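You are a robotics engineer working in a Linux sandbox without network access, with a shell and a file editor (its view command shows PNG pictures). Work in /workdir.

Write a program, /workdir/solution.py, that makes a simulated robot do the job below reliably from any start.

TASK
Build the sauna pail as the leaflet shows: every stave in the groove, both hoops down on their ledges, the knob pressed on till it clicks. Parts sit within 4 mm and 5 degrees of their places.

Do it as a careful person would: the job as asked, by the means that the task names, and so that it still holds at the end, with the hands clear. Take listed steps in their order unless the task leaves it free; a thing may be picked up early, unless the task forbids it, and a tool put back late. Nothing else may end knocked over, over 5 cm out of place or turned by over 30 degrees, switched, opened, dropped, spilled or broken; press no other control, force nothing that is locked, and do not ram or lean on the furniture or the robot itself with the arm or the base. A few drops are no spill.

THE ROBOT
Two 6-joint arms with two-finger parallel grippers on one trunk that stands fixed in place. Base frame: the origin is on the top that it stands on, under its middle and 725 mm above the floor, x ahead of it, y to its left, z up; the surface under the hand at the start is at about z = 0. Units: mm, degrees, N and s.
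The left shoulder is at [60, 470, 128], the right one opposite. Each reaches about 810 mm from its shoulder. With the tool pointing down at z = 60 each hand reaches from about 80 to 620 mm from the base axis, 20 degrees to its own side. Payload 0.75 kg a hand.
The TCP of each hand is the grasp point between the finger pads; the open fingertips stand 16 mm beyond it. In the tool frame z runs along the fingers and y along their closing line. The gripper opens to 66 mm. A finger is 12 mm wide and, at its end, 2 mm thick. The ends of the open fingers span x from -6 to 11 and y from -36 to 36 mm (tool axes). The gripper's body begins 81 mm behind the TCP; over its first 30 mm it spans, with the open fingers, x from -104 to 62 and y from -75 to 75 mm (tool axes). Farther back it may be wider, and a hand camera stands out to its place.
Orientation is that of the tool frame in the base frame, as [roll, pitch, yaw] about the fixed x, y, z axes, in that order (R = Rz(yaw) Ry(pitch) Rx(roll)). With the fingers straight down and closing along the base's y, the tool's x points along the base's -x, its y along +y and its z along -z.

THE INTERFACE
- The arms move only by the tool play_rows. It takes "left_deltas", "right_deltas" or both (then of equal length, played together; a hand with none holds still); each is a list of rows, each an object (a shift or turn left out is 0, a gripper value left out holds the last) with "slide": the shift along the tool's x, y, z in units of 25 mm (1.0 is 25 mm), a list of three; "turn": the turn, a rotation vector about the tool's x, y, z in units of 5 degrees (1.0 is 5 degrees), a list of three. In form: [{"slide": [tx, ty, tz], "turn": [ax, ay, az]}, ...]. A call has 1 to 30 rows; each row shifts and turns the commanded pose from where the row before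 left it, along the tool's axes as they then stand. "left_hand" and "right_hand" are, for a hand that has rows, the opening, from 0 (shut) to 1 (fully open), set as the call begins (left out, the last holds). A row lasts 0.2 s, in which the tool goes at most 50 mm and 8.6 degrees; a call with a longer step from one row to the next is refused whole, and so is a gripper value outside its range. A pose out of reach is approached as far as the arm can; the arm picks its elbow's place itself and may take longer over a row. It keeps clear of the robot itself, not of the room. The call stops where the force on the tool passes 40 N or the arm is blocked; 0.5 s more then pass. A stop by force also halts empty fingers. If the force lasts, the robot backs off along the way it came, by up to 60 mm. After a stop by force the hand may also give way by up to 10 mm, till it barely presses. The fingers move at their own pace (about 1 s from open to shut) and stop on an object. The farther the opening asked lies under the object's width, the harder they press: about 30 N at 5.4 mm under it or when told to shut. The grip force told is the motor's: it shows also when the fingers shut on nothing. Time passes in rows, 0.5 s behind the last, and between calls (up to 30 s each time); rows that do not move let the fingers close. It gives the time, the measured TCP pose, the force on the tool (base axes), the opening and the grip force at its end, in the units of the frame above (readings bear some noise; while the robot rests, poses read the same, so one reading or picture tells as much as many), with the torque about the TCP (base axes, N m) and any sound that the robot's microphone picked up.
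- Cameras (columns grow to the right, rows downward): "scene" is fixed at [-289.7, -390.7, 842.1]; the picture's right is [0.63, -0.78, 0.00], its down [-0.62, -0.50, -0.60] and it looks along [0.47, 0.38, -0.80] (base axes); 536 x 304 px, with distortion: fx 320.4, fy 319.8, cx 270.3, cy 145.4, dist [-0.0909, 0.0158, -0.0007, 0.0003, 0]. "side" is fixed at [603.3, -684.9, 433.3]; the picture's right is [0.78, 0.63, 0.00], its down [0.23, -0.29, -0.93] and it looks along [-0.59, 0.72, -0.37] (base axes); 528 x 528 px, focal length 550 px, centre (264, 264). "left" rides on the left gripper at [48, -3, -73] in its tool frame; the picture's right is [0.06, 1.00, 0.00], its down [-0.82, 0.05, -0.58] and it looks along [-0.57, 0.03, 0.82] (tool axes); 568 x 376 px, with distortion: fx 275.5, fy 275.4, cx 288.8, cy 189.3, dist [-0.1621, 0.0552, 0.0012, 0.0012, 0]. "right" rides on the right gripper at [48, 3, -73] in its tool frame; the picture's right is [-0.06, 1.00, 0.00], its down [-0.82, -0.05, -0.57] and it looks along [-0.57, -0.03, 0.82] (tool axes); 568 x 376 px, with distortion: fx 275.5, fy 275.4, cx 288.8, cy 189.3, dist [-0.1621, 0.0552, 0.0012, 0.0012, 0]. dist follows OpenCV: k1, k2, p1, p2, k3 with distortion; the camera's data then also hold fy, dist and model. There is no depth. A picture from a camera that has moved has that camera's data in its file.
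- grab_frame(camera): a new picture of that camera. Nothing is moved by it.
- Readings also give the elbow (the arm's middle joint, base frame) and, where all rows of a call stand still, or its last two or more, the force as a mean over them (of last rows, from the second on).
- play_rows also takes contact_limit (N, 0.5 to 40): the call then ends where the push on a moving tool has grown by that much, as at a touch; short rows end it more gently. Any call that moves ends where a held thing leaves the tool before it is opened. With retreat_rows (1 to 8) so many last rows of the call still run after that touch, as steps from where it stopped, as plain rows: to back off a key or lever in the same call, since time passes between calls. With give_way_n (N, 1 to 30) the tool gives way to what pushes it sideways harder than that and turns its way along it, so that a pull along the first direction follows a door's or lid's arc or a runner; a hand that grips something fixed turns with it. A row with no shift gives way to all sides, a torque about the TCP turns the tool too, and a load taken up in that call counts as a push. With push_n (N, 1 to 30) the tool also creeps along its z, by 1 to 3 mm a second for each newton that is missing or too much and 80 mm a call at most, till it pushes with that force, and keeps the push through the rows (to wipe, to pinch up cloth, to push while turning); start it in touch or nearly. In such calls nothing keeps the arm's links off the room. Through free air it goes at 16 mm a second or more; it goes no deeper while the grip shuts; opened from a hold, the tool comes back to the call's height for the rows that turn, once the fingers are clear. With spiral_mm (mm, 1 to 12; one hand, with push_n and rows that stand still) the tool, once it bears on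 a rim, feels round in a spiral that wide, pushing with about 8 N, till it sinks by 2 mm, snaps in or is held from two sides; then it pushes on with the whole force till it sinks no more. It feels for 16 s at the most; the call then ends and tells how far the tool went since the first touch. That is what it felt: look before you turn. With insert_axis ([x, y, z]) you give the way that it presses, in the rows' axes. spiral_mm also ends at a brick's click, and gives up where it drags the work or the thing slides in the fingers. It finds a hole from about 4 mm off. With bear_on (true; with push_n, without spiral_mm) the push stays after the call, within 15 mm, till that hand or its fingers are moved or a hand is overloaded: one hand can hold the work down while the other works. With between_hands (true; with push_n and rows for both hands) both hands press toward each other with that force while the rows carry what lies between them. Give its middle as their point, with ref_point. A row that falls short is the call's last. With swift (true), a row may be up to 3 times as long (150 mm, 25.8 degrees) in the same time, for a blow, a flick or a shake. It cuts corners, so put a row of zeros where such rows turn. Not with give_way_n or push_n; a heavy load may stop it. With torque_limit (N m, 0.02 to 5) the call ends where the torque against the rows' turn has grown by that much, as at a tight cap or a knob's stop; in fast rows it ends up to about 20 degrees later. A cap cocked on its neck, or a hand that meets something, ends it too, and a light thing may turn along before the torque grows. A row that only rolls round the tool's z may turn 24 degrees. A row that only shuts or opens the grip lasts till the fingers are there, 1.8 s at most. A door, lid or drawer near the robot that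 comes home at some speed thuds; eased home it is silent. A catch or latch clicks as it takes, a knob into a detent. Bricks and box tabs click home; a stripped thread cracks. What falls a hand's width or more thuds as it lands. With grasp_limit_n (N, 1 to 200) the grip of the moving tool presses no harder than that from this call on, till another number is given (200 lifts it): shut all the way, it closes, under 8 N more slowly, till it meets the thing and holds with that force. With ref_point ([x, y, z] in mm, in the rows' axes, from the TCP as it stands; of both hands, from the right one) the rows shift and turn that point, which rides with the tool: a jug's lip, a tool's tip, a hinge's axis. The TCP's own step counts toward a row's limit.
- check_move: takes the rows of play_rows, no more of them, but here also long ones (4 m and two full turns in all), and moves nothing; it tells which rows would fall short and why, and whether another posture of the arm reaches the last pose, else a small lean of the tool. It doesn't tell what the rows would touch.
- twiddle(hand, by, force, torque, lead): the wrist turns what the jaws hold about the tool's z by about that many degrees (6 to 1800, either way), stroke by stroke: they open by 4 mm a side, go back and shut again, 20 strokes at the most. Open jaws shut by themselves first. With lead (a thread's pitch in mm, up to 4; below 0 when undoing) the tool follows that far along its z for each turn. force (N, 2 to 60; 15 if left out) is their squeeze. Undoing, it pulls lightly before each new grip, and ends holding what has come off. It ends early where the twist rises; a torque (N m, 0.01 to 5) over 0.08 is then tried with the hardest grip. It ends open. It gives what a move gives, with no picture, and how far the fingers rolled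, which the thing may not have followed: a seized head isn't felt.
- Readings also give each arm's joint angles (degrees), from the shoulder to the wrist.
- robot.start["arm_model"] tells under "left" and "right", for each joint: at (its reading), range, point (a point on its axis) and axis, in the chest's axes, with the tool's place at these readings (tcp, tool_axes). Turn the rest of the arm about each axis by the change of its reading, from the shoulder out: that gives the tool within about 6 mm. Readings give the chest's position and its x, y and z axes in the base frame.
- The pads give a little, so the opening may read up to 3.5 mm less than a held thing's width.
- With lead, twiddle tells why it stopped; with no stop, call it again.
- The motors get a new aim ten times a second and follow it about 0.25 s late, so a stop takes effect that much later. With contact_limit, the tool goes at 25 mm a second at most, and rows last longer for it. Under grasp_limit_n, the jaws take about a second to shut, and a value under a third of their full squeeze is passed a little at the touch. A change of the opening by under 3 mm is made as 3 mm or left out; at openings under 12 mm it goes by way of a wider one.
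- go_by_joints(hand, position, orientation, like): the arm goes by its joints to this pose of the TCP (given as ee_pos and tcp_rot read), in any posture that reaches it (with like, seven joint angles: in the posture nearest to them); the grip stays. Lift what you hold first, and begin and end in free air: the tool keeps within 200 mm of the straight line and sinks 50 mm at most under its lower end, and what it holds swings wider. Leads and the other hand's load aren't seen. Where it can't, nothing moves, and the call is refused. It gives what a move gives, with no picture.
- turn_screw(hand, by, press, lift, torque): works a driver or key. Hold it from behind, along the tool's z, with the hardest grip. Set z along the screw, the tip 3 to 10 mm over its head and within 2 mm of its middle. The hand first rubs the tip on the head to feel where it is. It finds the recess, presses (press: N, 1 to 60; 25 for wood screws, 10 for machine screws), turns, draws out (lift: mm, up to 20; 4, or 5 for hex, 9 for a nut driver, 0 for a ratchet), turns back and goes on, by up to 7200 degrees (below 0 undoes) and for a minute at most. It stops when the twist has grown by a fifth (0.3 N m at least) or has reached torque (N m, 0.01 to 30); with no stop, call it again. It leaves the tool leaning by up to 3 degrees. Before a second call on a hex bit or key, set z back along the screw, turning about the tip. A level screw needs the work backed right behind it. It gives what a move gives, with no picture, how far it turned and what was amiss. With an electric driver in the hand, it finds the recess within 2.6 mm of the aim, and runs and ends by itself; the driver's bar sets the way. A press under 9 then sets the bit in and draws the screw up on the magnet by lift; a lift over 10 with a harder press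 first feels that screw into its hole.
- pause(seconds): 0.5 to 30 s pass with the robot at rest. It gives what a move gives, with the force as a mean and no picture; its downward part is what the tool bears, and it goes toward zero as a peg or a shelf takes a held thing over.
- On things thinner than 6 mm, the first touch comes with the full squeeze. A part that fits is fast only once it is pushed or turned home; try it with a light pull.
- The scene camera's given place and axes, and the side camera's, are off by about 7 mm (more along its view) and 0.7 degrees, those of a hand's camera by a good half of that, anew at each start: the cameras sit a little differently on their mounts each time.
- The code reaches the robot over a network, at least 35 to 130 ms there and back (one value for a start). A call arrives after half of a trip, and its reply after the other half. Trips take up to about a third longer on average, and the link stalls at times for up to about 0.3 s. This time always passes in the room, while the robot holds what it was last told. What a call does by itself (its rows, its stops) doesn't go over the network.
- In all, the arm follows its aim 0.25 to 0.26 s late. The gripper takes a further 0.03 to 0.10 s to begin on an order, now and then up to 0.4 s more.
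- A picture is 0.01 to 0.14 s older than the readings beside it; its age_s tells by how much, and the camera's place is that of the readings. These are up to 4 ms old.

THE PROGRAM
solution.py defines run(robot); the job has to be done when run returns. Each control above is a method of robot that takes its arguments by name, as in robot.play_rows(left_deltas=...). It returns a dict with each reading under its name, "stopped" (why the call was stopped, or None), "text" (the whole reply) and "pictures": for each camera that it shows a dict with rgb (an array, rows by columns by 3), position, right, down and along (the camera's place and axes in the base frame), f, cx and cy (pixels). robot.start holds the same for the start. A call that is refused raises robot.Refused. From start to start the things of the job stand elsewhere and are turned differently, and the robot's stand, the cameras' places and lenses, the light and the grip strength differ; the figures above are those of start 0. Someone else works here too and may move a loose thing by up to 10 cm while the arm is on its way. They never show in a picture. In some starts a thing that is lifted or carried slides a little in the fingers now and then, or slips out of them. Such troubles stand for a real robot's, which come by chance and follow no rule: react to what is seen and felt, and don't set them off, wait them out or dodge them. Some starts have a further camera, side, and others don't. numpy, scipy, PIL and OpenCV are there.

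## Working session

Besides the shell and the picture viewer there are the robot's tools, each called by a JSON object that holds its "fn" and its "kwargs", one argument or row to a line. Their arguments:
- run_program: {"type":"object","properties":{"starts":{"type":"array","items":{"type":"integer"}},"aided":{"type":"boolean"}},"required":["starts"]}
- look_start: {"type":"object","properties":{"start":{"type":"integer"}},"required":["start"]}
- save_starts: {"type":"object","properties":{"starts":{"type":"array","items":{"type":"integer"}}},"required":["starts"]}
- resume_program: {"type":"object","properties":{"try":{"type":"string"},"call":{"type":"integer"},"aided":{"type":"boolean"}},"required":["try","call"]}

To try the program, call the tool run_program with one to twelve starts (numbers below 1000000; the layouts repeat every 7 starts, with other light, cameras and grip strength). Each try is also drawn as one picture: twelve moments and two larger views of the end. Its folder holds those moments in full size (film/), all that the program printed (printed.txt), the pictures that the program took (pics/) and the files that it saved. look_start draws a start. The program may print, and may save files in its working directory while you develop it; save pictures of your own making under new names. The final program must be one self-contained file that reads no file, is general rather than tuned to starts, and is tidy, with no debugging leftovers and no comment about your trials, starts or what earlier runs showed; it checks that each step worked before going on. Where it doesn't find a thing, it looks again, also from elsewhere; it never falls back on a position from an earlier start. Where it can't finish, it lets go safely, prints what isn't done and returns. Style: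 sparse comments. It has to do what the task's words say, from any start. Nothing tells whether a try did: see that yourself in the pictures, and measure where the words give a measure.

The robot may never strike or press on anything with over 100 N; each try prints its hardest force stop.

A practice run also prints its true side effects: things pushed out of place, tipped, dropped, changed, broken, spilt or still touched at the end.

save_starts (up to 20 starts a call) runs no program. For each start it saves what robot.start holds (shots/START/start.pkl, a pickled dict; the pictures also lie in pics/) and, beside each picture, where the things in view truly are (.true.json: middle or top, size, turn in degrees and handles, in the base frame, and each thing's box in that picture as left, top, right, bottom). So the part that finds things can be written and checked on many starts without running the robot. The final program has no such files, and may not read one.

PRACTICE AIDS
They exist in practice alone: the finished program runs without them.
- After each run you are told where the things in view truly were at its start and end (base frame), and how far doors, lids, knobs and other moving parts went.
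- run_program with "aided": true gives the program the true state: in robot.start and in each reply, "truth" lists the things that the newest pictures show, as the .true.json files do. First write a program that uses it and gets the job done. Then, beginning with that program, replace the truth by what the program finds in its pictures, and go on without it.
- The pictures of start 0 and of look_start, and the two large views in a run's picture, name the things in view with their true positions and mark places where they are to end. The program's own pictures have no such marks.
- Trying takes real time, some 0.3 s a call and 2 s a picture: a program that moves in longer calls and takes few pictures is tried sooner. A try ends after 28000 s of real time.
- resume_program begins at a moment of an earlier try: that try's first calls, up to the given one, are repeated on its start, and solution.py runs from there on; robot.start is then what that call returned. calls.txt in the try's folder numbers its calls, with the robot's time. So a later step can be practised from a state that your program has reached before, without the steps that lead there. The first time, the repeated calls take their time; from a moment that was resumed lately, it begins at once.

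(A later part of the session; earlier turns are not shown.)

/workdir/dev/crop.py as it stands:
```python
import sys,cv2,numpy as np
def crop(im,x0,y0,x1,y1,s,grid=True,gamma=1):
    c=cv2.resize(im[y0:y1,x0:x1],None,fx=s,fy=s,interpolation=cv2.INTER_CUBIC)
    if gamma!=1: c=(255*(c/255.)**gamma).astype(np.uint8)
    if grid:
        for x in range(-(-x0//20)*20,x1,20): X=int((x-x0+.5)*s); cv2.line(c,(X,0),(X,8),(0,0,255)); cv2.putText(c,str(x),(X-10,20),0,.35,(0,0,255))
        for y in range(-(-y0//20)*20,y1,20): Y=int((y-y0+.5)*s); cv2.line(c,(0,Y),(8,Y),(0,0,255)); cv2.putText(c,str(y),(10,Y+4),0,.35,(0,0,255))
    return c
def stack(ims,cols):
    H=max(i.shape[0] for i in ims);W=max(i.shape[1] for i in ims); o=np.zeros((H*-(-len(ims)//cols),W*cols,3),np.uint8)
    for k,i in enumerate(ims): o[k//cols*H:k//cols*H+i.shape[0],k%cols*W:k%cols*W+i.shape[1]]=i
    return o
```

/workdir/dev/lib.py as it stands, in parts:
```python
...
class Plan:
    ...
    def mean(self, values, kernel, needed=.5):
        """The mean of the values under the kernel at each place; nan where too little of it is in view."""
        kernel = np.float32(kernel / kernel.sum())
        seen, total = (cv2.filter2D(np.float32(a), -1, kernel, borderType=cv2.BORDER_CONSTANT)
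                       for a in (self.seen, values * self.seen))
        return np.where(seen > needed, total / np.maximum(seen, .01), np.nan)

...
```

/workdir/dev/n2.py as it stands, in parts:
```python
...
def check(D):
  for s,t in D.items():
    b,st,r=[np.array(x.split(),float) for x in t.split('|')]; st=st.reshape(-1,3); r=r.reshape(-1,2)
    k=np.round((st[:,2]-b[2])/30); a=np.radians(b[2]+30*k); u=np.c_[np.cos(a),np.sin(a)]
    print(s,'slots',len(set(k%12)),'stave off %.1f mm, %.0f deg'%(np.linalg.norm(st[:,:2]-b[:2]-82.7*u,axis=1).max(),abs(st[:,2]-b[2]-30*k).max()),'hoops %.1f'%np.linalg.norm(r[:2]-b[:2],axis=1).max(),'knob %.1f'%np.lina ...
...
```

{"fn": "run_program", "kwargs": {
  "starts": [312,313,314,315,316,317,318,319,320,321,322,323]
}}

```text
start 312: the program ran to its end; ended at 870 s after 503 calls; force stops 0; side effects: none; picture: runs/050_start312/film.png
truly, at the start (base frame, mm): pail bottom middle [219.0, -53.0, 16.0], turned -90.0 degrees; handle stave middle [301.0, 198.0, 111.0], turned -95.0 degrees; stave middle [297.0, 148.0, 76.0], turned -95.0 degrees; stave middle [293.0, 98.0, 76.0], turned -95.0 degrees; stave middle [241.0, 203.0, 76.0], turned -95.0 degrees; stave middle [237.0, 153.0, 76.0], turned -95.0 degrees; stave middle [233.0, 103.0, 76.0], turned -95.0 degrees; stave middle [300.0, -250.0, 76.0], turned -88.0 degrees; stave middle [302.0, -300.0, 76.0], turned -88.0 degrees; stave middle [304.0, -350.0, 76.0], turned -88.0 degrees; stave middle [240.0, -252.0, 76.0], turned -88.0 degrees; stave middle [242.0, -302.0, 76.0], turned -88.0 degrees; stave middle [244.0, -352.0, 76.0], turned -88.0 degrees; copper hoop middle [85.0, 207.0, 9.0], turned -94.0 degrees; black hoop middle [86.0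, -271.0, 9.0], turned -91.0 degrees; grip knob middle [5.0, -121.0, 14.0], turned -112.0 degrees
truly, at the end (base frame, mm): pail bottom middle [234.0, -50.0, 16.0], turned -78.0 degrees; handle stave middle [315.0, -32.0, 105.0], turned 13.0 degrees; stave middle [178.0, 11.0, 70.0], turned 132.0 degrees; stave middle [155.0, -25.0, 70.0], turned 162.0 degrees; stave middle [216.0, 30.0, 70.0], turned 103.0 degrees; stave middle [259.0, 28.0, 70.0], turned 72.0 degrees; stave middle [295.0, 6.0, 70.0], turned 43.0 degrees; stave middle [253.0, -130.0, 70.0], turned -78.0 degrees; stave middle [291.0, -110.0, 70.0], turned -47.0 degrees; stave middle [314.0, -75.0, 70.0], turned -17.0 degrees; stave middle [153.0, -68.0, 70.0], turned -168.0 degrees; stave middle [172.0, -106.0, 70.0], turned -138.0 degrees; stave middle [209.0, -129.0, 70.0], turned -108.0 degrees; copper hoop middle [234.0, -49.0, 73.0], turned -5.0 degrees; black hoop middle [234.0, -50.0, 113.0], turned 180.0 degrees; grip knob middle [312.0, -33.0, 205.0], turned 153.0 degrees
The pail is built.

start 313: the program ran to its end; ended at 875 s after 527 calls; force stops 0; side effects: none; picture: runs/050_start313/film.png
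truly, at the start (base frame, mm): pail bottom middle [212.0, -37.0, 16.0], turned -86.0 degrees; handle stave middle [311.0, 251.0, 111.0], turned -105.0 degrees; stave middle [298.0, 202.0, 76.0], turned -105.0 degrees; stave middle [285.0, 154.0, 76.0], turned -105.0 degrees; stave middle [253.0, 266.0, 76.0], turned -105.0 degrees; stave middle [240.0, 218.0, 76.0], turned -105.0 degrees; stave middle [227.0, 170.0, 76.0], turned -105.0 degrees; stave middle [288.0, -264.0, 76.0], turned -91.0 degrees; stave middle [287.0, -314.0, 76.0], turned -91.0 degrees; stave middle [286.0, -364.0, 76.0], turned -91.0 degrees; stave middle [228.0, -262.0, 76.0], turned -91.0 degrees; stave middle [227.0, -312.0, 76.0], turned -91.0 degrees; stave middle [226.0, -362.0, 76.0], turned -91.0 degrees; copper hoop middle [72.0, 201.0, 9.0], turned -92.0 degrees; black hoop middle [71.0, -277.0, 9.0], turned -93.0 degrees; grip knob middle [3.0, -134.0, 14.0], turned -85.0 degrees
truly, at the end (base frame, mm): pail bottom middle [233.0, -9.0, 16.0], turned -75.0 degrees; handle stave middle [313.0, 15.0, 105.0], turned 16.0 degrees; stave middle [173.0, 49.0, 70.0], turned 135.0 degrees; stave middle [152.0, 13.0, 70.0], turned 166.0 degrees; stave middle [210.0, 71.0, 70.0], turned 105.0 degrees; stave middle [253.0, 72.0, 70.0], turned 76.0 degrees; stave middle [290.0, 52.0, 70.0], turned 46.0 degrees; stave middle [313.0, -28.0, 70.0], turned -14.0 degrees; stave middle [293.0, -65.0, 70.0], turned -44.0 degrees; stave middle [256.0, -87.0, 70.0], turned -74.0 degrees; stave middle [212.0, -88.0, 70.0], turned -105.0 degrees; stave middle [173.0, -67.0, 70.0], turned -135.0 degrees; stave middle [152.0, -30.0, 70.0], turned -165.0 degrees; copper hoop middle [233.0, -8.0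, 73.0], turned -5.0 degrees; black hoop middle [233.0, -9.0, 113.0], turned 175.0 degrees; grip knob middle [310.0, 14.0, 205.0], turned 169.0 degrees
The pail is built.

start 314: the program ran to its end; ended at 894 s after 533 calls; force stops 0; side effects: none; picture: runs/050_start314/film.png
truly, at the start (base frame, mm): pail bottom middle [162.0, -15.0, 16.0], turned -88.0 degrees; handle stave middle [264.0, 226.0, 111.0], turned -95.0 degrees; stave middle [260.0, 176.0, 76.0], turned -95.0 degrees; stave middle [256.0, 126.0, 76.0], turned -95.0 degrees; stave middle [204.0, 231.0, 76.0], turned -95.0 degrees; stave middle [200.0, 181.0, 76.0], turned -95.0 degrees; stave middle [196.0, 131.0, 76.0], turned -95.0 degrees; stave middle [238.0, -197.0, 76.0], turned -91.0 degrees; stave middle [238.0, -247.0, 76.0], turned -91.0 degrees; stave middle [237.0, -297.0, 76.0], turned -91.0 degrees; stave middle [178.0, -197.0, 76.0], turned -91.0 degrees; stave middle [178.0, -247.0, 76.0], turned -91.0 degrees; stave middle [177.0, -297.0, 76.0], turned -91.0 degrees; copper hoop middle [23.0, 238.0, 9.0], turned -97.0 degrees; black hoop middle [23.0, -262.0, 9.0], turned -93.0 degrees; grip knob middle [30.0, -118.0, 14.0], turned -83.0 degrees
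truly, at the end (base frame, mm): pail bottom middle [231.0, -28.0, 16.0], turned -74.0 degrees; handle stave middle [311.0, -6.0, 105.0], turned 16.0 degrees; stave middle [171.0, 29.0, 70.0], turned 136.0 degrees; stave middle [151.0, -9.0, 70.0], turned 166.0 degrees; stave middle [208.0, 51.0, 70.0], turned 106.0 degrees; stave middle [251.0, 52.0, 70.0], turned 76.0 degrees; stave middle [289.0, 30.0, 70.0], turned 46.0 degrees; stave middle [253.0, -107.0, 70.0], turned -74.0 degrees; stave middle [291.0, -87.0, 70.0], turned -44.0 degrees; stave middle [311.0, -50.0, 70.0], turned -14.0 degrees; stave middle [151.0, -51.0, 70.0], turned -164.0 degrees; stave middle [173.0, -88.0, 70.0], turned -134.0 degrees; stave middle [210.0, -108.0, 70.0], turned -104.0 degrees; copper hoop middle [231.0, -30.0, 73.0], turned -46.0 degrees; black hoop middle [231.0, -30.0, 113.0], turned -162.0 degrees; grip knob middle [308.0, -7.0, 205.0], turned -178.0 degrees
Trying again, as the right hand met something on its way down.
The pail is built.

start 315: the program ran to its end; ended at 965 s after 544 calls; force stops 0; side effects: none; picture: runs/050_start315/film.png
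truly, at the start (base frame, mm): pail bottom middle [186.0, 13.0, 16.0], turned -77.0 degrees; handle stave middle [258.0, 278.0, 111.0], turned -101.0 degrees; stave middle [249.0, 229.0, 76.0], turned -101.0 degrees; stave middle [239.0, 180.0, 76.0], turned -101.0 degrees; stave middle [199.0, 289.0, 76.0], turned -101.0 degrees; stave middle [190.0, 240.0, 76.0], turned -101.0 degrees; stave middle [180.0, 191.0, 76.0], turned -101.0 degrees; stave middle [247.0, -223.0, 76.0], turned -97.0 degrees; stave middle [241.0, -272.0, 76.0], turned -97.0 degrees; stave middle [235.0, -322.0, 76.0], turned -97.0 degrees; stave middle [188.0, -215.0, 76.0], turned -97.0 degrees; stave middle [182.0, -265.0, 76.0], turned -97.0 degrees; stave middle [175.0, -314.0, 76.0], turned -97.0 degrees; copper hoop middle [38.0, 254.0, 9.0], turned -89.0 degrees; black hoop middle [23.0, -251.0, 9.0], turned -84.0 degrees; grip knob middle [18.0, -95.0, 14.0], turned -94.0 degrees
truly, at the end (base frame, mm): pail bottom middle [241.0, -4.0, 16.0], turned -74.0 degrees; handle stave middle [321.0, 20.0, 105.0], turned 17.0 degrees; stave middle [181.0, 53.0, 70.0], turned 136.0 degrees; stave middle [161.0, 16.0, 70.0], turned 166.0 degrees; stave middle [218.0, 75.0, 70.0], turned 106.0 degrees; stave middle [261.0, 77.0, 70.0], turned 77.0 degrees; stave middle [298.0, 56.0, 70.0], turned 47.0 degrees; stave middle [322.0, -23.0, 70.0], turned -13.0 degrees; stave middle [302.0, -61.0, 70.0], turned -43.0 degrees; stave middle [265.0, -83.0, 70.0], turned -74.0 degrees; stave middle [222.0, -83.0, 70.0], turned -104.0 degrees; stave middle [183.0, -63.0, 70.0], turned -134.0 degrees; stave middle [162.0, -27.0, 70.0], turned -164.0 degrees; copper hoop middle [242.0, -5.0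, 73.0], turned -8.0 degrees; black hoop middle [242.0, -4.0, 113.0], turned -134.0 degrees; grip knob middle [318.0, 19.0, 205.0], turned 166.0 degrees
Trying again, as the right hand met something on its way down.
The pail is built.

start 316: the program ran to its end; ended at 875 s after 518 calls; force stops 0; side effects: none; picture: runs/050_start316/film.png
truly, at the start (base frame, mm): pail bottom middle [207.0, -26.0, 16.0], turned -95.0 degrees; handle stave middle [319.0, 233.0, 111.0], turned -106.0 degrees; stave middle [306.0, 185.0, 76.0], turned -106.0 degrees; stave middle [292.0, 137.0, 76.0], turned -106.0 degrees; stave middle [261.0, 249.0, 76.0], turned -106.0 degrees; stave middle [248.0, 201.0, 76.0], turned -106.0 degrees; stave middle [234.0, 153.0, 76.0], turned -106.0 degrees; stave middle [323.0, -232.0, 76.0], turned -93.0 degrees; stave middle [321.0, -282.0, 76.0], turned -93.0 degrees; stave middle [319.0, -332.0, 76.0], turned -93.0 degrees; stave middle [263.0, -229.0, 76.0], turned -93.0 degrees; stave middle [261.0, -279.0, 76.0], turned -93.0 degrees; stave middle [259.0, -329.0, 76.0], turned -93.0 degrees; copper hoop middle [73.0, 193.0, 9.0], turned -90.0 degrees; black hoop middle [71.0, -279.0, 9.0], turned -100.0 degrees; grip knob middle [67.0, -137.0, 14.0], turned -73.0 degrees
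truly, at the end (base frame, mm): pail bottom middle [238.0, -17.0, 16.0], turned -73.0 degrees; handle stave middle [318.0, 7.0, 105.0], turned 17.0 degrees; stave middle [177.0, 39.0, 70.0], turned 137.0 degrees; stave middle [157.0, 1.0, 70.0], turned 167.0 degrees; stave middle [213.0, 62.0, 70.0], turned 107.0 degrees; stave middle [257.0, 64.0, 70.0], turned 77.0 degrees; stave middle [295.0, 44.0, 70.0], turned 47.0 degrees; stave middle [319.0, -36.0, 70.0], turned -13.0 degrees; stave middle [299.0, -73.0, 70.0], turned -43.0 degrees; stave middle [263.0, -95.0, 70.0], turned -73.0 degrees; stave middle [220.0, -97.0, 70.0], turned -103.0 degrees; stave middle [182.0, -78.0, 70.0], turned -133.0 degrees; stave middle [159.0, -42.0, 70.0], turned -163.0 degrees; copper hoop middle [238.0, -16.0, 73.0], turned -1.0 degrees; black hoop middle [239.0, -17.0, 113.0], turned 174.0 degrees; grip knob middle [314.0, 6.0, 205.0], turned -152.0 degrees
The pail is built.

start 317: the program ran to its end; ended at 886 s after 517 calls; force stops 0; side effects: none; picture: runs/050_start317/film.png
truly, at the start (base frame, mm): pail bottom middle [218.0, -51.0, 16.0], turned -94.0 degrees; handle stave middle [312.0, 208.0, 111.0], turned -97.0 degrees; stave middle [306.0, 159.0, 76.0], turned -97.0 degrees; stave middle [300.0, 109.0, 76.0], turned -97.0 degrees; stave middle [253.0, 216.0, 76.0], turned -97.0 degrees; stave middle [247.0, 166.0, 76.0], turned -97.0 degrees; stave middle [241.0, 116.0, 76.0], turned -97.0 degrees; stave middle [310.0, -255.0, 76.0], turned -99.0 degrees; stave middle [302.0, -304.0, 76.0], turned -99.0 degrees; stave middle [295.0, -354.0, 76.0], turned -99.0 degrees; stave middle [250.0, -246.0, 76.0], turned -99.0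 degrees; stave middle [243.0, -295.0, 76.0], turned -99.0 degrees; stave middle [235.0, -344.0, 76.0], turned -99.0 degrees; copper hoop middle [81.0, 200.0, 9.0], turned -100.0 degrees; black hoop middle [78.0, -279.0, 9.0], turned -80.0 degrees; grip knob middle [32.0, -126.0, 14.0], turned -89.0 degrees
truly, at the end (base frame, mm): pail bottom middle [232.0, -41.0, 16.0], turned -74.0 degrees; handle stave middle [313.0, -17.0, 105.0], turned 16.0 degrees; stave middle [172.0, 16.0, 70.0], turned 136.0 degrees; stave middle [151.0, -22.0, 70.0], turned 167.0 degrees; stave middle [208.0, 38.0, 70.0], turned 107.0 degrees; stave middle [252.0, 40.0, 70.0], turned 77.0 degrees; stave middle [289.0, 19.0, 70.0], turned 47.0 degrees; stave middle [313.0, -61.0, 70.0], turned -14.0 degrees; stave middle [293.0, -98.0, 70.0], turned -44.0 degrees; stave middle [256.0, -121.0, 70.0], turned -73.0 degrees; stave middle [212.0, -122.0, 70.0], turned -104.0 degrees; stave middle [175.0, -101.0, 70.0], turned -134.0 degrees; stave middle [153.0, -64.0, 70.0], turned -163.0 degrees; copper hoop middle [232.0, -41.0, 73.0], turned -10.0 degrees; black hoop middle [233.0, -41.0, 113.0], turned -171.0 degrees; grip knob middle [310.0, -18.0, 205.0], turned -177.0 degrees
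Trying again, as the black hoop slipped out of the right hand.
The pail is built.

start 318: the program ran to its end; ended at 862 s after 516 calls; force stops 0; side effects: none; picture: runs/050_start318/film.png
truly, at the start (base frame, mm): pail bottom middle [203.0, -39.0, 16.0], turned -99.0 degrees; handle stave middle [320.0, 242.0, 111.0], turned -91.0 degrees; stave middle [320.0, 192.0, 76.0], turned -91.0 degrees; stave middle [319.0, 142.0, 76.0], turned -91.0 degrees; stave middle [260.0, 243.0, 76.0], turned -91.0 degrees; stave middle [260.0, 193.0, 76.0], turned -91.0 degrees; stave middle [259.0, 143.0, 76.0], turned -91.0 degrees; stave middle [310.0, -261.0, 76.0], turned -107.0 degrees; stave middle [296.0, -309.0, 76.0], turned -107.0 degrees; stave middle [282.0, -357.0, 76.0], turned -107.0 degrees; stave middle [253.0, -244.0, 76.0], turned -107.0 degrees; stave middle [238.0, -292.0, 76.0], turned -107.0 degrees; stave middle [224.0, -340.0, 76.0], turned -107.0 degrees; copper hoop middle [82.0, 199.0, 9.0], turned -104.0 degrees; black hoop middle [62.0, -266.0, 9.0], turned -90.0 degrees; grip knob middle [-1.0, -117.0, 14.0], turned -90.0 degrees
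truly, at the end (base frame, mm): pail bottom middle [239.0, -12.0, 16.0], turned -73.0 degrees; handle stave middle [318.0, 14.0, 105.0], turned 18.0 degrees; stave middle [178.0, 44.0, 70.0], turned 137.0 degrees; stave middle [158.0, 7.0, 70.0], turned 167.0 degrees; stave middle [214.0, 67.0, 70.0], turned 108.0 degrees; stave middle [257.0, 69.0, 70.0], turned 78.0 degrees; stave middle [295.0, 50.0, 70.0], turned 48.0 degrees; stave middle [320.0, -29.0, 70.0], turned -13.0 degrees; stave middle [301.0, -67.0, 70.0], turned -43.0 degrees; stave middle [263.0, -90.0, 70.0], turned -73.0 degrees; stave middle [219.0, -92.0, 70.0], turned -103.0 degrees; stave middle [181.0, -72.0, 70.0], turned -134.0 degrees; stave middle [159.0, -35.0, 70.0], turned -163.0 degrees; copper hoop middle [239.0, -12.0, 73.0], turned -16.0 degrees; black hoop middle [239.0, -12.0, 113.0], turned 179.0 degrees; grip knob middle [315.0, 13.0, 205.0], turned 166.0 degrees
The pail is built.

start 319: the program ran to its end; ended at 843 s after 512 calls; force stops 0; side effects: none; picture: runs/050_start319/film.png
truly, at the start (base frame, mm): pail bottom middle [219.0, -53.0, 16.0], turned -90.0 degrees; handle stave middle [301.0, 198.0, 111.0], turned -95.0 degrees; stave middle [297.0, 148.0, 76.0], turned -95.0 degrees; stave middle [293.0, 98.0, 76.0], turned -95.0 degrees; stave middle [241.0, 203.0, 76.0], turned -95.0 degrees; stave middle [237.0, 153.0, 76.0], turned -95.0 degrees; stave middle [233.0, 103.0, 76.0], turned -95.0 degrees; stave middle [300.0, -250.0, 76.0], turned -88.0 degrees; stave middle [302.0, -300.0, 76.0], turned -88.0 degrees; stave middle [304.0, -350.0, 76.0], turned -88.0 degrees; stave middle [240.0, -252.0, 76.0], turned -88.0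 degrees; stave middle [242.0, -302.0, 76.0], turned -88.0 degrees; stave middle [244.0, -352.0, 76.0], turned -88.0 degrees; copper hoop middle [85.0, 207.0, 9.0], turned -94.0 degrees; black hoop middle [86.0, -271.0, 9.0], turned -91.0 degrees; grip knob middle [5.0, -121.0, 14.0], turned -112.0 degrees
truly, at the end (base frame, mm): pail bottom middle [234.0, -49.0, 16.0], turned -78.0 degrees; handle stave middle [316.0, -31.0, 105.0], turned 12.0 degrees; stave middle [179.0, 13.0, 70.0], turned 132.0 degrees; stave middle [155.0, -23.0, 70.0], turned 162.0 degrees; stave middle [217.0, 32.0, 70.0], turned 102.0 degrees; stave middle [261.0, 30.0, 70.0], turned 72.0 degrees; stave middle [296.0, 7.0, 70.0], turned 42.0 degrees; stave middle [253.0, -129.0, 70.0], turned -78.0 degrees; stave middle [290.0, -110.0, 70.0], turned -49.0 degrees; stave middle [313.0, -74.0, 70.0], turned -18.0 degrees; stave middle [153.0, -66.0, 70.0], turned -168.0 degrees; stave middle [173.0, -104.0, 70.0], turned -138.0 degrees; stave middle [210.0, -127.0, 70.0], turned -108.0 degrees; copper hoop middle [234.0, -48.0, 73.0], turned -7.0 degrees; black hoop middle [235.0, -50.0, 113.0], turned 177.0 degrees; grip knob middle [312.0, -32.0, 205.0], turned 153.0 degrees
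The pail is built.

start 320: the program ran to its end; ended at 929 s after 563 calls; force stops 0; side effects: none; picture: runs/050_start320/film.png
truly, at the start (base frame, mm): pail bottom middle [212.0, -37.0, 16.0], turned -86.0 degrees; handle stave middle [311.0, 251.0, 111.0], turned -105.0 degrees; stave middle [298.0, 202.0, 76.0], turned -105.0 degrees; stave middle [285.0, 154.0, 76.0], turned -105.0 degrees; stave middle [253.0, 266.0, 76.0], turned -105.0 degrees; stave middle [240.0, 218.0, 76.0], turned -105.0 degrees; stave middle [227.0, 170.0, 76.0], turned -105.0 degrees; stave middle [288.0, -264.0, 76.0], turned -91.0 degrees; stave middle [287.0, -314.0, 76.0], turned -91.0 degrees; stave middle [286.0, -364.0, 76.0], turned -91.0 degrees; stave middle [228.0, -262.0, 76.0], turned -91.0 degrees; stave middle [227.0, -312.0, 76.0], turned -91.0 degrees; stave middle [226.0, -362.0, 76.0], turned -91.0 degrees; copper hoop middle [72.0, 201.0, 9.0], turned -92.0 degrees; black hoop middle [71.0, -277.0, 9.0], turned -93.0 degrees; grip knob middle [3.0, -134.0, 14.0], turned -85.0 degrees
truly, at the end (base frame, mm): pail bottom middle [232.0, -10.0, 16.0], turned -74.0 degrees; handle stave middle [313.0, 13.0, 105.0], turned 16.0 degrees; stave middle [172.0, 47.0, 70.0], turned 137.0 degrees; stave middle [151.0, 9.0, 70.0], turned 167.0 degrees; stave middle [209.0, 69.0, 70.0], turned 106.0 degrees; stave middle [252.0, 69.0, 70.0], turned 76.0 degrees; stave middle [290.0, 49.0, 70.0], turned 46.0 degrees; stave middle [313.0, -30.0, 70.0], turned -14.0 degrees; stave middle [292.0, -68.0, 70.0], turned -44.0 degrees; stave middle [256.0, -90.0, 70.0], turned -74.0 degrees; stave middle [213.0, -91.0, 70.0], turned -104.0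 degrees; stave middle [176.0, -71.0, 70.0], turned -133.0 degrees; stave middle [153.0, -35.0, 70.0], turned -163.0 degrees; copper hoop middle [232.0, -9.0, 73.0], turned -8.0 degrees; black hoop middle [233.0, -9.0, 113.0], turned 176.0 degrees; grip knob middle [310.0, 13.0, 205.0], turned 179.0 degrees
Trying again, as the stave slipped out of the right hand.
The pail is built.

start 321: the program ran to its end; ended at 947 s after 531 calls; force stops 0; side effects: none; picture: runs/050_start321/film.png
truly, at the start (base frame, mm): pail bottom middle [162.0, -15.0, 16.0], turned -88.0 degrees; handle stave middle [264.0, 226.0, 111.0], turned -95.0 degrees; stave middle [260.0, 176.0, 76.0], turned -95.0 degrees; stave middle [256.0, 126.0, 76.0], turned -95.0 degrees; stave middle [204.0, 231.0, 76.0], turned -95.0 degrees; stave middle [200.0, 181.0, 76.0], turned -95.0 degrees; stave middle [196.0, 131.0, 76.0], turned -95.0 degrees; stave middle [238.0, -197.0, 76.0], turned -91.0 degrees; stave middle [238.0, -247.0, 76.0], turned -91.0 degrees; stave middle [237.0, -297.0, 76.0], turned -91.0 degrees; stave middle [178.0, -197.0, 76.0], turned -91.0 degrees; stave middle [178.0, -247.0, 76.0], turned -91.0 degrees; stave middle [177.0, -297.0, 76.0], turned -91.0 degrees; copper hoop middle [23.0, 238.0, 9.0], turned -97.0 degrees; black hoop middle [23.0, -262.0, 9.0], turned -93.0 degrees; grip knob middle [30.0, -118.0, 14.0], turned -83.0 degrees
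truly, at the end (base frame, mm): pail bottom middle [229.0, -27.0, 16.0], turned -77.0 degrees; handle stave middle [311.0, -9.0, 105.0], turned 13.0 degrees; stave middle [173.0, 34.0, 70.0], turned 133.0 degrees; stave middle [150.0, -2.0, 70.0], turned 163.0 degrees; stave middle [211.0, 54.0, 70.0], turned 103.0 degrees; stave middle [254.0, 53.0, 70.0], turned 73.0 degrees; stave middle [290.0, 30.0, 70.0], turned 43.0 degrees; stave middle [247.0, -107.0, 70.0], turned -77.0 degrees; stave middle [286.0, -88.0, 70.0], turned -48.0 degrees; stave middle [308.0, -52.0, 70.0], turned -16.0 degrees; stave middle [148.0, -45.0, 70.0], turned -167.0 degrees; stave middle [168.0, -83.0, 70.0], turned -137.0 degrees; stave middle [204.0, -105.0, 70.0], turned -107.0 degrees; copper hoop middle [229.0, -26.0, 73.0], turned -46.0 degrees; black hoop middle [229.0, -27.0, 113.0], turned 178.0 degrees; grip knob middle [308.0, -9.0, 205.0], turned -177.0 degrees
The pail is built.

start 322: the program ran to its end; ended at 941 s after 549 calls; force stops 0; side effects: none; picture: runs/050_start322/film.png
truly, at the start (base frame, mm): pail bottom middle [186.0, 13.0, 16.0], turned -77.0 degrees; handle stave middle [258.0, 278.0, 111.0], turned -101.0 degrees; stave middle [249.0, 229.0, 76.0], turned -101.0 degrees; stave middle [239.0, 180.0, 76.0], turned -101.0 degrees; stave middle [199.0, 289.0, 76.0], turned -101.0 degrees; stave middle [190.0, 240.0, 76.0], turned -101.0 degrees; stave middle [180.0, 191.0, 76.0], turned -101.0 degrees; stave middle [247.0, -223.0, 76.0], turned -97.0 degrees; stave middle [241.0, -272.0, 76.0], turned -97.0 degrees; stave middle [235.0, -322.0, 76.0], turned -97.0 degrees; stave middle [188.0, -215.0, 76.0],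 turned -97.0 degrees; stave middle [182.0, -265.0, 76.0], turned -97.0 degrees; stave middle [175.0, -314.0, 76.0], turned -97.0 degrees; copper hoop middle [38.0, 254.0, 9.0], turned -89.0 degrees; black hoop middle [23.0, -251.0, 9.0], turned -84.0 degrees; grip knob middle [18.0, -95.0, 14.0], turned -94.0 degrees
truly, at the end (base frame, mm): pail bottom middle [240.0, 0.0, 16.0], turned -74.0 degrees; handle stave middle [320.0, 21.0, 105.0], turned 15.0 degrees; stave middle [180.0, 58.0, 70.0], turned 136.0 degrees; stave middle [159.0, 20.0, 70.0], turned 165.0 degrees; stave middle [217.0, 79.0, 70.0], turned 106.0 degrees; stave middle [260.0, 80.0, 70.0], turned 76.0 degrees; stave middle [298.0, 58.0, 70.0], turned 46.0 degrees; stave middle [320.0, -22.0, 70.0], turned -14.0 degrees; stave middle [298.0, -60.0, 70.0], turned -45.0 degrees; stave middle [159.0, -22.0, 70.0], turned -165.0 degrees; stave middle [260.0, -81.0, 70.0], turned -74.0 degrees; stave middle [217.0, -80.0, 70.0], turned -104.0 degrees; stave middle [180.0, -59.0, 70.0], turned -135.0 degrees; copper hoop middle [240.0, -1.0, 73.0], turned -10.0 degrees; black hoop middle [240.0, -1.0, 113.0], turned -135.0 degrees; grip knob middle [316.0, 20.0, 205.0], turned 167.0 degrees
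The pail is built.

start 323: the program ran to its end; ended at 850 s after 508 calls; force stops 0; side effects: none; picture: runs/050_start323/film.png
truly, at the start (base frame, mm): pail bottom middle [207.0, -26.0, 16.0], turned -95.0 degrees; handle stave middle [319.0, 233.0, 111.0], turned -106.0 degrees; stave middle [306.0, 185.0, 76.0], turned -106.0 degrees; stave middle [292.0, 137.0, 76.0], turned -106.0 degrees; stave middle [261.0, 249.0, 76.0], turned -106.0 degrees; stave middle [248.0, 201.0, 76.0], turned -106.0 degrees; stave middle [234.0, 153.0, 76.0], turned -106.0 degrees; stave middle [323.0, -232.0, 76.0], turned -93.0 degrees; stave middle [321.0, -282.0, 76.0], turned -93.0 degrees; stave middle [319.0, -332.0, 76.0], turned -93.0 degrees; stave middle [264.0, -229.0, 76.0], turned -93.0 degrees; stave middle [261.0, -279.0, 76.0], turned -93.0 degrees; stave middle [259.0, -329.0, 76.0], turned -93.0 degrees; copper hoop middle [73.0, 193.0, 9.0], turned -90.0 degrees; black hoop middle [71.0, -279.0, 9.0], turned -100.0 degrees; grip knob middle [67.0, -137.0, 14.0], turned -73.0 degrees
truly, at the end (base frame, mm): pail bottom middle [238.0, -14.0, 16.0], turned -73.0 degrees; handle stave middle [318.0, 10.0, 105.0], turned 17.0 degrees; stave middle [178.0, 42.0, 70.0], turned 137.0 degrees; stave middle [157.0, 4.0, 70.0], turned 167.0 degrees; stave middle [214.0, 65.0, 70.0], turned 107.0 degrees; stave middle [257.0, 67.0, 70.0], turned 77.0 degrees; stave middle [296.0, 46.0, 70.0], turned 47.0 degrees; stave middle [319.0, -32.0, 70.0], turned -13.0 degrees; stave middle [300.0, -70.0, 70.0], turned -44.0 degrees; stave middle [263.0, -92.0, 70.0], turned -73.0 degrees; stave middle [221.0, -95.0, 70.0], turned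 -103.0 degrees; stave middle [183.0, -76.0, 70.0], turned -133.0 degrees; stave middle [159.0, -40.0, 70.0], turned -162.0 degrees; copper hoop middle [239.0, -14.0, 73.0], turned -1.0 degrees; black hoop middle [239.0, -15.0, 113.0], turned 172.0 degrees; grip knob middle [315.0, 9.0, 205.0], turned -152.0 degrees
The pail is built.
```

```bash
cd /workdir/dev; cat > n3.py <<'E'
from n2 import *
D2={312:"234 -50 -78|315 -32 13 178 11 132 155 -25 162 216 30 103 259 28 72 295 6 43 253 -130 -78 291 -110 -47 314 -75 -17 153 -68 -168 172 -106 -138 209 -129 -108|234 -49 234 -50 312 -33",
313:"233 -9 -75|313 15 16 173 49 135 152 13 166 210 71 105 253 72 76 290 52 46 313 -28 -14 293 -65 -44 256 -87 -74 212 -88 -105 173 -67 -135 152 -30 -165|233 -8 233 -9 310 14",
314:"231 -28 -74|311 -6 16 171 29 136 151 -9 166 208 51 106 251 52 76 289 30 46 253 -107 -74 291 -87 -44 311 -50 -14 151 -51 -164 173 -88 -134 210 -108 -104|231 -30 231 -30 308 -7",
315:"241 -4 -74|321 20 17 181 53 136 161 16 166 218 75 106 261 77 77 298 56 47 322 -23 -13 302 -61 -43 265 -83 -74 222 -83 -104 183 -63 -134 162 -27 -164|242 -5 242 -4 318 19",
316:"238 -17 -73|318 7 17 177 39 137 157 1 167 213 62 107 257 64 77 295 44 47 319 -36 -13 299 -73 -43 263 -95 -73 220 -97 -103 182 -78 -133 159 -42 -163|238 -16 239 -17 314 6",
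317:"232 -41 -74|313 -17 16 172 16 136 151 -22 167 208 38 107 252 40 77 289 19 47 313 -61 -14 293 -98 -44 256 -121 -73 212 -122 -104 175 -101 -134 153 -64 -163|232 -41 233 -41 310 -18",
318:"239 -12 -73|318 14 18 178 44 137 158 7 167 214 67 108 257 69 78 295 50 48 320 -29 -13 301 -67 -43 263 -90 -73 219 -92 -103 181 -72 -134 159 -35 -163|239 -12 239 -12 315 13",
319:"234 -49 -78|316 -31 12 179 13 132 155 -23 162 217 32 102 261 30 72 296 7 42 253 -129 -78 290 -110 -49 313 -74 -18 153 -66 -168 173 -104 -138 210 -127 -108|234 -48 235 -50 312 -32",
320:"232 -10 -74|313 13 16 172 47 137 151 9 167 209 69 106 252 69 76 290 49 46 313 -30 -14 292 -68 -44 256 -90 -74 213 -91 -104 176 -71 -133 153 -35 -163|232 -9 233 -9 310 13",
321:"229 -27 -77|311 -9 13 173 34 133 150 -2 163 211 54 103 254 53 73 290 30 43 247 -107 -77 286 -88 -48 308 -52 -16 148 -45 -167 168 -83 -137 204 -105 -107|229 -26 229 -27 308 -9",
322:"240 0 -74|320 21 15 180 58 136 159 20 165 217 79 106 260 80 76 298 58 46 320 -22 -14 298 -60 -45 159 -22 -165 260 -81 -74 217 -80 -104 180 -59 -135|240 -1 240 -1 316 20",
323:"238 -14 -73|318 10 17 178 42 137 157 4 167 214 65 107 257 67 77 296 46 47 319 -32 -13 300 -70 -44 263 -92 -73 221 -95 -103 183 -76 -133 159 -40 -162|239 -14 239 -15 315 9"}
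check(D2)
print('along the groove, by slot')
for s,t in {**D,**D2}.items():
    b,st,r=[np.array(x.split(),float) for x in t.split('|')]; st=st.reshape(-1,3)
    k=np.round((st[:,2]-b[2])/30); yaw=np.mean(st[:,2]-30*k); yaw=np.clip(yaw,b[2]-.5,b[2]+.5); a=np.radians(yaw+30*k); t=np.c_[-np.sin(a),np.cos(a)]
    c=st[:,:2].mean(0); c=np.clip(c,b[:2]-.5,b[:2]+.5)
    o=((st[:,:2]-c)*t).sum(1); print(s,' '.join('%5.1f'%v for v in o[np.argsort((k-k[0])%12)]))
E
python3 n3.py; cd ..; for s in 314 315 317 320; do echo == $s; ls runs/050_start$s/pics | tr '\n' ' ' | sed 's/\.png//g; s/[0-9]*_[a-z]*\.json //g' | cut -c1-2500; echo; done
```

```text
312 slots 12 stave off 2.2 mm, 1 deg hoops 1.0 knob 0.6
313 slots 12 stave off 2.9 mm, 1 deg hoops 1.0 knob 2.5
314 slots 12 stave off 2.0 mm, 0 deg hoops 2.0 knob 1.1
315 slots 12 stave off 1.6 mm, 1 deg hoops 1.4 knob 1.3
316 slots 12 stave off 1.4 mm, 0 deg hoops 1.0 knob 0.2
317 slots 12 stave off 1.9 mm, 1 deg hoops 1.0 knob 2.0
318 slots 12 stave off 2.1 mm, 1 deg hoops 0.0 knob 1.8
319 slots 12 stave off 2.0 mm, 1 deg hoops 1.4 knob 0.6
320 slots 12 stave off 2.3 mm, 1 deg hoops 1.4 knob 2.0
321 slots 12 stave off 1.5 mm, 1 deg hoops 1.0 knob 1.6
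322 slots 12 stave off 3.2 mm, 1 deg hoops 1.0 knob 1.9
323 slots 12 stave off 2.1 mm, 1 deg hoops 1.4 knob 1.1
along the groove, by slot
200   0.4   0.8   0.8   1.0   1.0   0.6  -0.1  -0.6   0.3   0.6   0.5   0.5
201   0.6   0.3  -0.2   0.6   1.1   1.0   0.2   0.6   0.1  -0.0   0.5   0.6
202   0.3  -0.6  -0.3   0.2   0.5  -0.3  -1.4  -1.7  -2.1   0.1   0.1  -0.8
203   0.2   0.2  -0.0   0.3  -0.0  -0.2  -0.1  -0.7  -1.1  -1.1   0.2   0.3
204  -0.3  -1.1  -0.6   0.8   0.3   0.8  -0.4  -1.4  -0.2   0.4   0.8  -0.2
205   1.3   0.7  -0.2  -0.1  -0.1  -1.1  -1.1  -1.2  -1.1   2.2   2.3   1.0
206   0.7   0.4   0.4   0.6   0.4  -0.3  -0.1  -0.0  -0.3   0.1  -0.0  -0.2
207   0.2  -0.5  -1.1   0.1   1.1   0.4  -0.4  -0.3  -1.3  -1.0  -0.5   0.4
208  -1.1  -0.1   0.3   0.4   0.6  -0.2  -0.0  -1.3  -0.9   0.7   0.1  -1.1
209   0.4   0.4  -0.7  -0.3  -0.2  -0.5  -0.4  -1.4  -0.8  -0.4  -0.1  -0.6
210  -0.3  -0.5  -0.2   0.1  -0.1   0.2  -0.8  -0.6  -0.2   0.3   1.0  -0.4
211   0.5   0.3   0.4   0.5   0.3  -0.5  -0.4  -1.1   0.4   0.5   1.0   0.4
312   0.2   0.3  -0.1   0.5   0.3   0.1   0.1  -0.6  -0.1   1.2   1.5   0.3
313   1.1   1.4   0.3   0.4   0.7  -0.7  -0.8  -1.4   0.1   1.7   2.1   1.3
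314  -0.5  -1.2  -0.1   0.0   0.2   0.4  -0.4  -0.3  -1.0  -0.3  -0.3  -1.5
315   0.1   0.0  -0.2   0.2   0.6  -0.2   0.0  -1.3  -0.1   0.3   0.2   0.1
316  -0.4   0.1  -0.0   1.0   0.8   0.7   0.7   0.5   0.2   0.9   0.5  -0.3
317   0.2   0.2  -0.3   0.8   0.1   0.4  -0.5  -0.3  -0.8   0.1   0.5  -0.5
318   0.8   0.3  -0.2   0.2   0.4  -0.3  -1.2  -1.2  -1.3   0.0   1.6   0.9
319   0.3   0.2  -0.8   0.5   0.2   0.4   0.3   0.2   1.1   1.5   0.2   0.1
320  -0.1  -0.5  -0.2   0.2   0.2   0.3   1.2   0.9   0.1   0.2  -0.5   0.1
321  -1.2  -0.0  -0.5  -0.4  -0.3  -0.4  -0.4  -0.5  -1.2  -0.7  -0.3  -1.2
322  -0.9  -0.8   0.2   0.3  -0.1   0.2  -0.9  -1.6  -2.0  -1.9  -1.6  -0.8
323  -0.1  -1.0   0.3   0.3   0.1   0.6   1.4   1.5   1.1   0.7   1.2   0.8
== 314
000_left 000_right 000_scene 000_side 008_scene 012_left 014_left 017_left 019_left 022_left 024_left 027_left 032_scene 035_right 038_right 040_right 043_right 046_right 048_right 051_right 057_left 062_right 068_right 079_right 082_right 084_right 096_right 104_left 112_left 116_left 127_left 131_left 134_left 142_left 146_left 157_left 160_left 164_left 171_left 175_left 186_left 189_left 193_left 201_left 205_left 215_left 219_left 222_left 230_left 233_left 244_left 247_left 250_left 258_left 261_left 272_left 275_left 282_right 289_right 292_right 303_right 306_right 309_right 317_right 320_right 330_right 334_right 343_right 346_right 354_right 357_right 367_right 371_right 374_right 381_right 384_right 395_right 398_right 401_right 408_right 412_right 422_right 425_right 428_right 436_right 439_right 449_right 452_right 456_scene 458_left 461_left 468_left 474_left 477_right 478_right 481_right 488_right 494_left 495_right 500_scene 502_right 504_right 511_right 513_right 516_left 517_left 520_left 528_left 533_left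 534_right 540_right 541_scene 543_right 545_right 554_right 556_right 566_right 

== 315
000_left 000_right 000_scene 000_side 008_scene 011_left 014_left 017_left 019_left 022_left 024_left 027_left 032_scene 036_right 038_right 041_right 044_right 046_right 049_right 055_left 060_right 066_right 078_right 080_right 083_right 095_right 107_right 114_left 122_left 126_left 137_left 140_left 144_left 152_left 156_left 166_left 170_left 173_left 181_left 185_left 196_left 199_left 203_left 211_left 216_left 226_left 230_left 239_left 243_left 250_left 254_left 264_left 267_left 271_left 278_left 281_left 292_left 295_left 302_right 309_right 312_right 323_right 326_right 329_right 337_right 340_right 350_right 353_right 357_right 364_right 367_right 378_right 381_right 384_right 391_right 395_right 405_right 408_right 411_right 419_right 422_right 432_right 435_right 440_right 447_right 450_right 460_right 464_right 468_scene 470_left 472_left 479_left 481_left 484_right 485_right 489_right 496_right 501_left 502_right 507_scene 509_right 512_right 519_right 525_right 528_left 529_left 532_left 539_left 544_left 545_right 552_right 553_scene 555_right 557_right 566_right 568_right 578_right 

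== 317
000_left 000_right 000_scene 000_side 008_scene 012_left 014_left 018_left 021_left 026_scene 029_right 032_right 034_right 037_right 040_right 042_right 045_right 052_left 057_right 062_right 075_right 083_left 091_left 095_left 106_left 110_left 114_left 122_left 126_left 137_left 140_left 144_left 152_left 155_left 166_left 170_left 174_left 182_left 187_left 198_left 201_left 204_left 212_left 215_left 226_left 229_left 233_left 240_left 244_left 254_left 257_left 264_right 272_right 275_right 286_right 289_right 292_right 299_right 303_right 313_right 316_right 320_right 327_right 330_right 341_right 344_right 347_right 355_right 358_right 368_right 371_right 375_right 382_right 385_right 395_right 399_right 403_right 410_right 413_right 424_right 427_right 431_scene 433_left 435_left 442_left 444_left 448_right 449_right 452_right 459_right 464_left 465_right 471_scene 473_right 475_right 485_scene 487_right 489_right 496_right 499_right 503_left 504_left 507_left 514_left 519_left 520_right 526_right 527_scene 529_right 531_right 539_right 541_right 551_right 

== 320
000_left 000_right 000_scene 000_side 008_scene 012_left 014_left 017_left 020_left 022_left 025_left 030_scene 033_right 036_right 038_right 041_right 044_right 046_right 049_right 056_left 061_right 066_right 079_right 091_right 099_left 107_left 111_left 122_left 126_left 129_left 137_left 141_left 152_left 155_left 159_left 166_left 170_left 181_left 184_left 189_left 196_left 201_left 211_left 215_left 218_left 226_left 229_left 240_left 243_left 246_left 254_left 257_left 268_left 271_left 278_right 285_right 288_right 299_right 302_right 305_right 316_right 320_right 327_right 330_right 341_right 344_right 347_right 355_right 358_right 368_right 371_right 375_right 382_right 385_right 395_right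 399_right 402_right 409_right 412_right 423_right 426_right 430_right 437_right 441_right 451_right 454_right 458_scene 460_left 462_left 469_left 471_left 474_right 475_right 479_right 486_right 491_left 492_right 497_scene 499_right 501_right 508_right 511_right 515_left 516_left 519_left 526_left 529_left 536_left 539_left 546_left 549_left 557_left 562_left 563_right 569_right 570_scene 572_right 574_right 583_right 585_right 595_right 
```

```bash
cd /workdir/dev; cat mm.py; python3 mm.py 050_start314 0.55 4 062 068 079 082 084 096 520 528 && cp ../pics/m.png ../pics/r314.png; python3 mm.py 050_start315 0.55 4 060 066 078 080 083 095 435 440 447 450 525 532 && cp ../pics/m.png ../pics/r315.png;  python3 mm.py 050_start320 0.55 4 409 412 423 426 430 437 441 451 && cp ../pics/m.png ../pics/r320.png; sed -n '58,72p' ../runs/050_start314/calls.txt | tr '\n' ';'; echo; sed -n '405,425p' ../runs/050_start320/calls.txt | tr '\n' ';'
```

```text
import sys,cv2,glob; sys.path.insert(0,'/workdir/dev')
from crop import stack
run=sys.argv[1]; s=float(sys.argv[2]); c=int(sys.argv[3]); ims=[]
for n in sys.argv[4:]:
    f=glob.glob('/workdir/runs/%s/pics/%s_*.png'%(run,n))[0]; im=cv2.resize(cv2.imread(f),(568,376)); im=cv2.resize(im,None,fx=s,fy=s); cv2.putText(im,f.split('/')[-1],(3,14),0,.5,(0,255,255)); ims.append(im)
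cv2.imwrite('/workdir/pics/m.png',stack(ims,c))
58 98.6 s play_rows;59 100.6 s play_rows;60 102.5 s play_rows;61 105.5 s play_rows;62 109.3 s play_rows;63 109.3 s grab_frame;64 113.7 s play_rows;65 113.8 s grab_frame;66 118.1 s play_rows;67 118.1 s grab_frame;68 120.6 s play_rows;69 122.3 s play_rows;70 123.5 s play_rows;71 124.7 s play_rows;72 126.6 s play_rows;
405 668.1 s play_rows;406 668.2 s grab_frame;407 669.8 s play_rows;408 670.8 s play_rows;409 673.7 s play_rows;410 673.8 s grab_frame;411 677.1 s play_rows;412 677.1 s grab_frame;413 682.6 s play_rows;414 682.7 s grab_frame;415 685.1 s play_rows;416 686.2 s play_rows;417 687.4 s play_rows;418 688.5 s play_rows;419 690.7 s play_rows;420 693.7 s play_rows;421 693.7 s grab_frame;422 699.5 s play_rows;423 699.5 s grab_frame;424 701.7 s play_rows;425 706.7 s play_rows;
```

View /workdir/pics/r314.png

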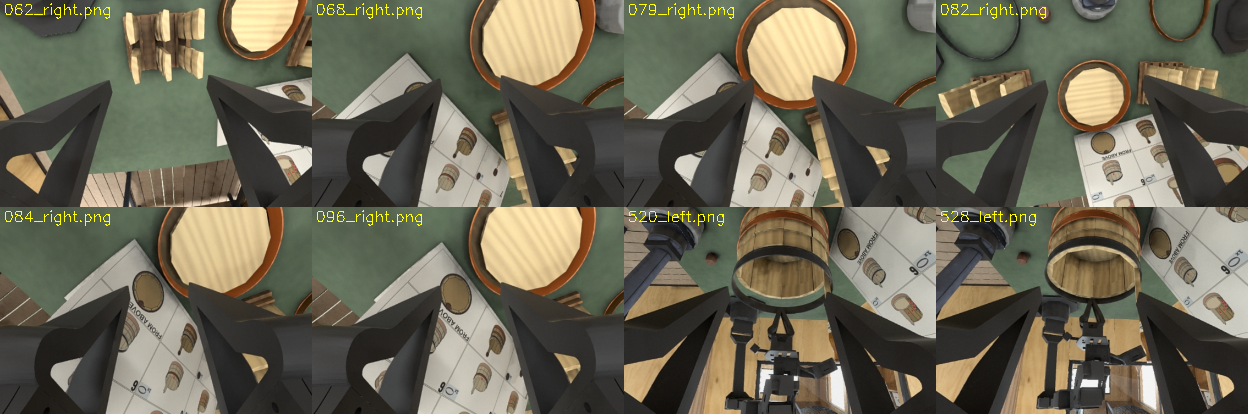

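View /workdir/pics/r315.png

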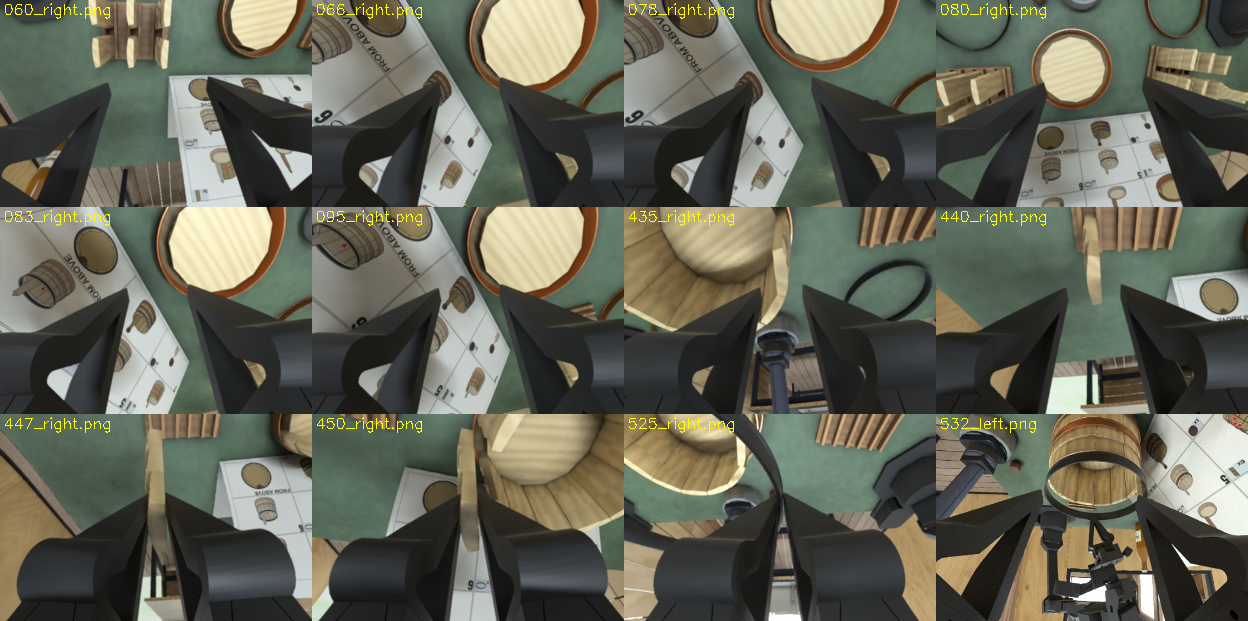

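View /workdir/pics/r320.png

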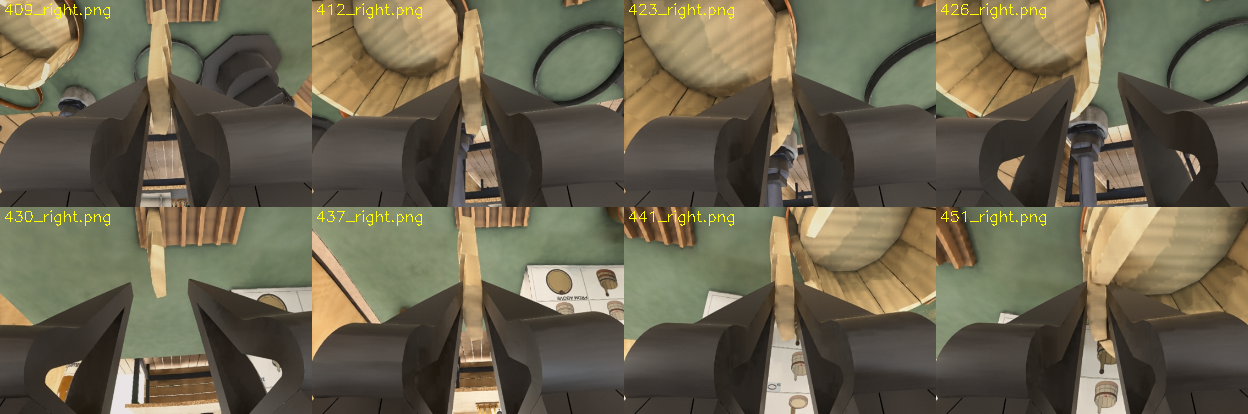

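```bash
cd /workdir/dev; python3 mm.py 050_start320 0.55 4 305 316 320 327 && cp ../pics/m.png ../pics/r320.png; sed -n '292,312p' ../runs/050_start320/calls.txt | tr '\n' ';'; echo; python3 mm.py 050_start317 0.55 4 473 475 487 489 && cp ../pics/m.png ../pics/r317.png; python3 - <<'E'
import cv2,numpy as np
cv2.imwrite('/workdir/pics/m.png',np.vstack([cv2.imread('/workdir/pics/r320.png'),cv2.imread('/workdir/pics/r317.png')]))
E
sed -n '72,80p' ../runs/050_start314/calls.txt | tr '\n' ';'
```

```text
292 493.9 s play_rows;293 495.0 s play_rows;294 496.2 s play_rows;295 497.4 s play_rows;296 498.5 s play_rows;297 499.7 s play_rows;298 499.7 s grab_frame;299 501.8 s play_rows;300 504.0 s play_rows;301 504.0 s grab_frame;302 505.7 s play_rows;303 511.7 s play_rows;304 511.8 s grab_frame;305 514.2 s play_rows;306 515.4 s play_rows;307 516.6 s play_rows;308 518.7 s play_rows;309 520.5 s play_rows;310 522.6 s play_rows;311 522.7 s grab_frame;312 526.4 s play_rows;
72 126.6 s play_rows;73 128.6 s play_rows;74 130.6 s play_rows;75 132.3 s play_rows;76 134.3 s play_rows;77 134.4 s grab_frame;78 136.7 s play_rows;79 137.7 s play_rows;80 140.6 s play_rows;
```

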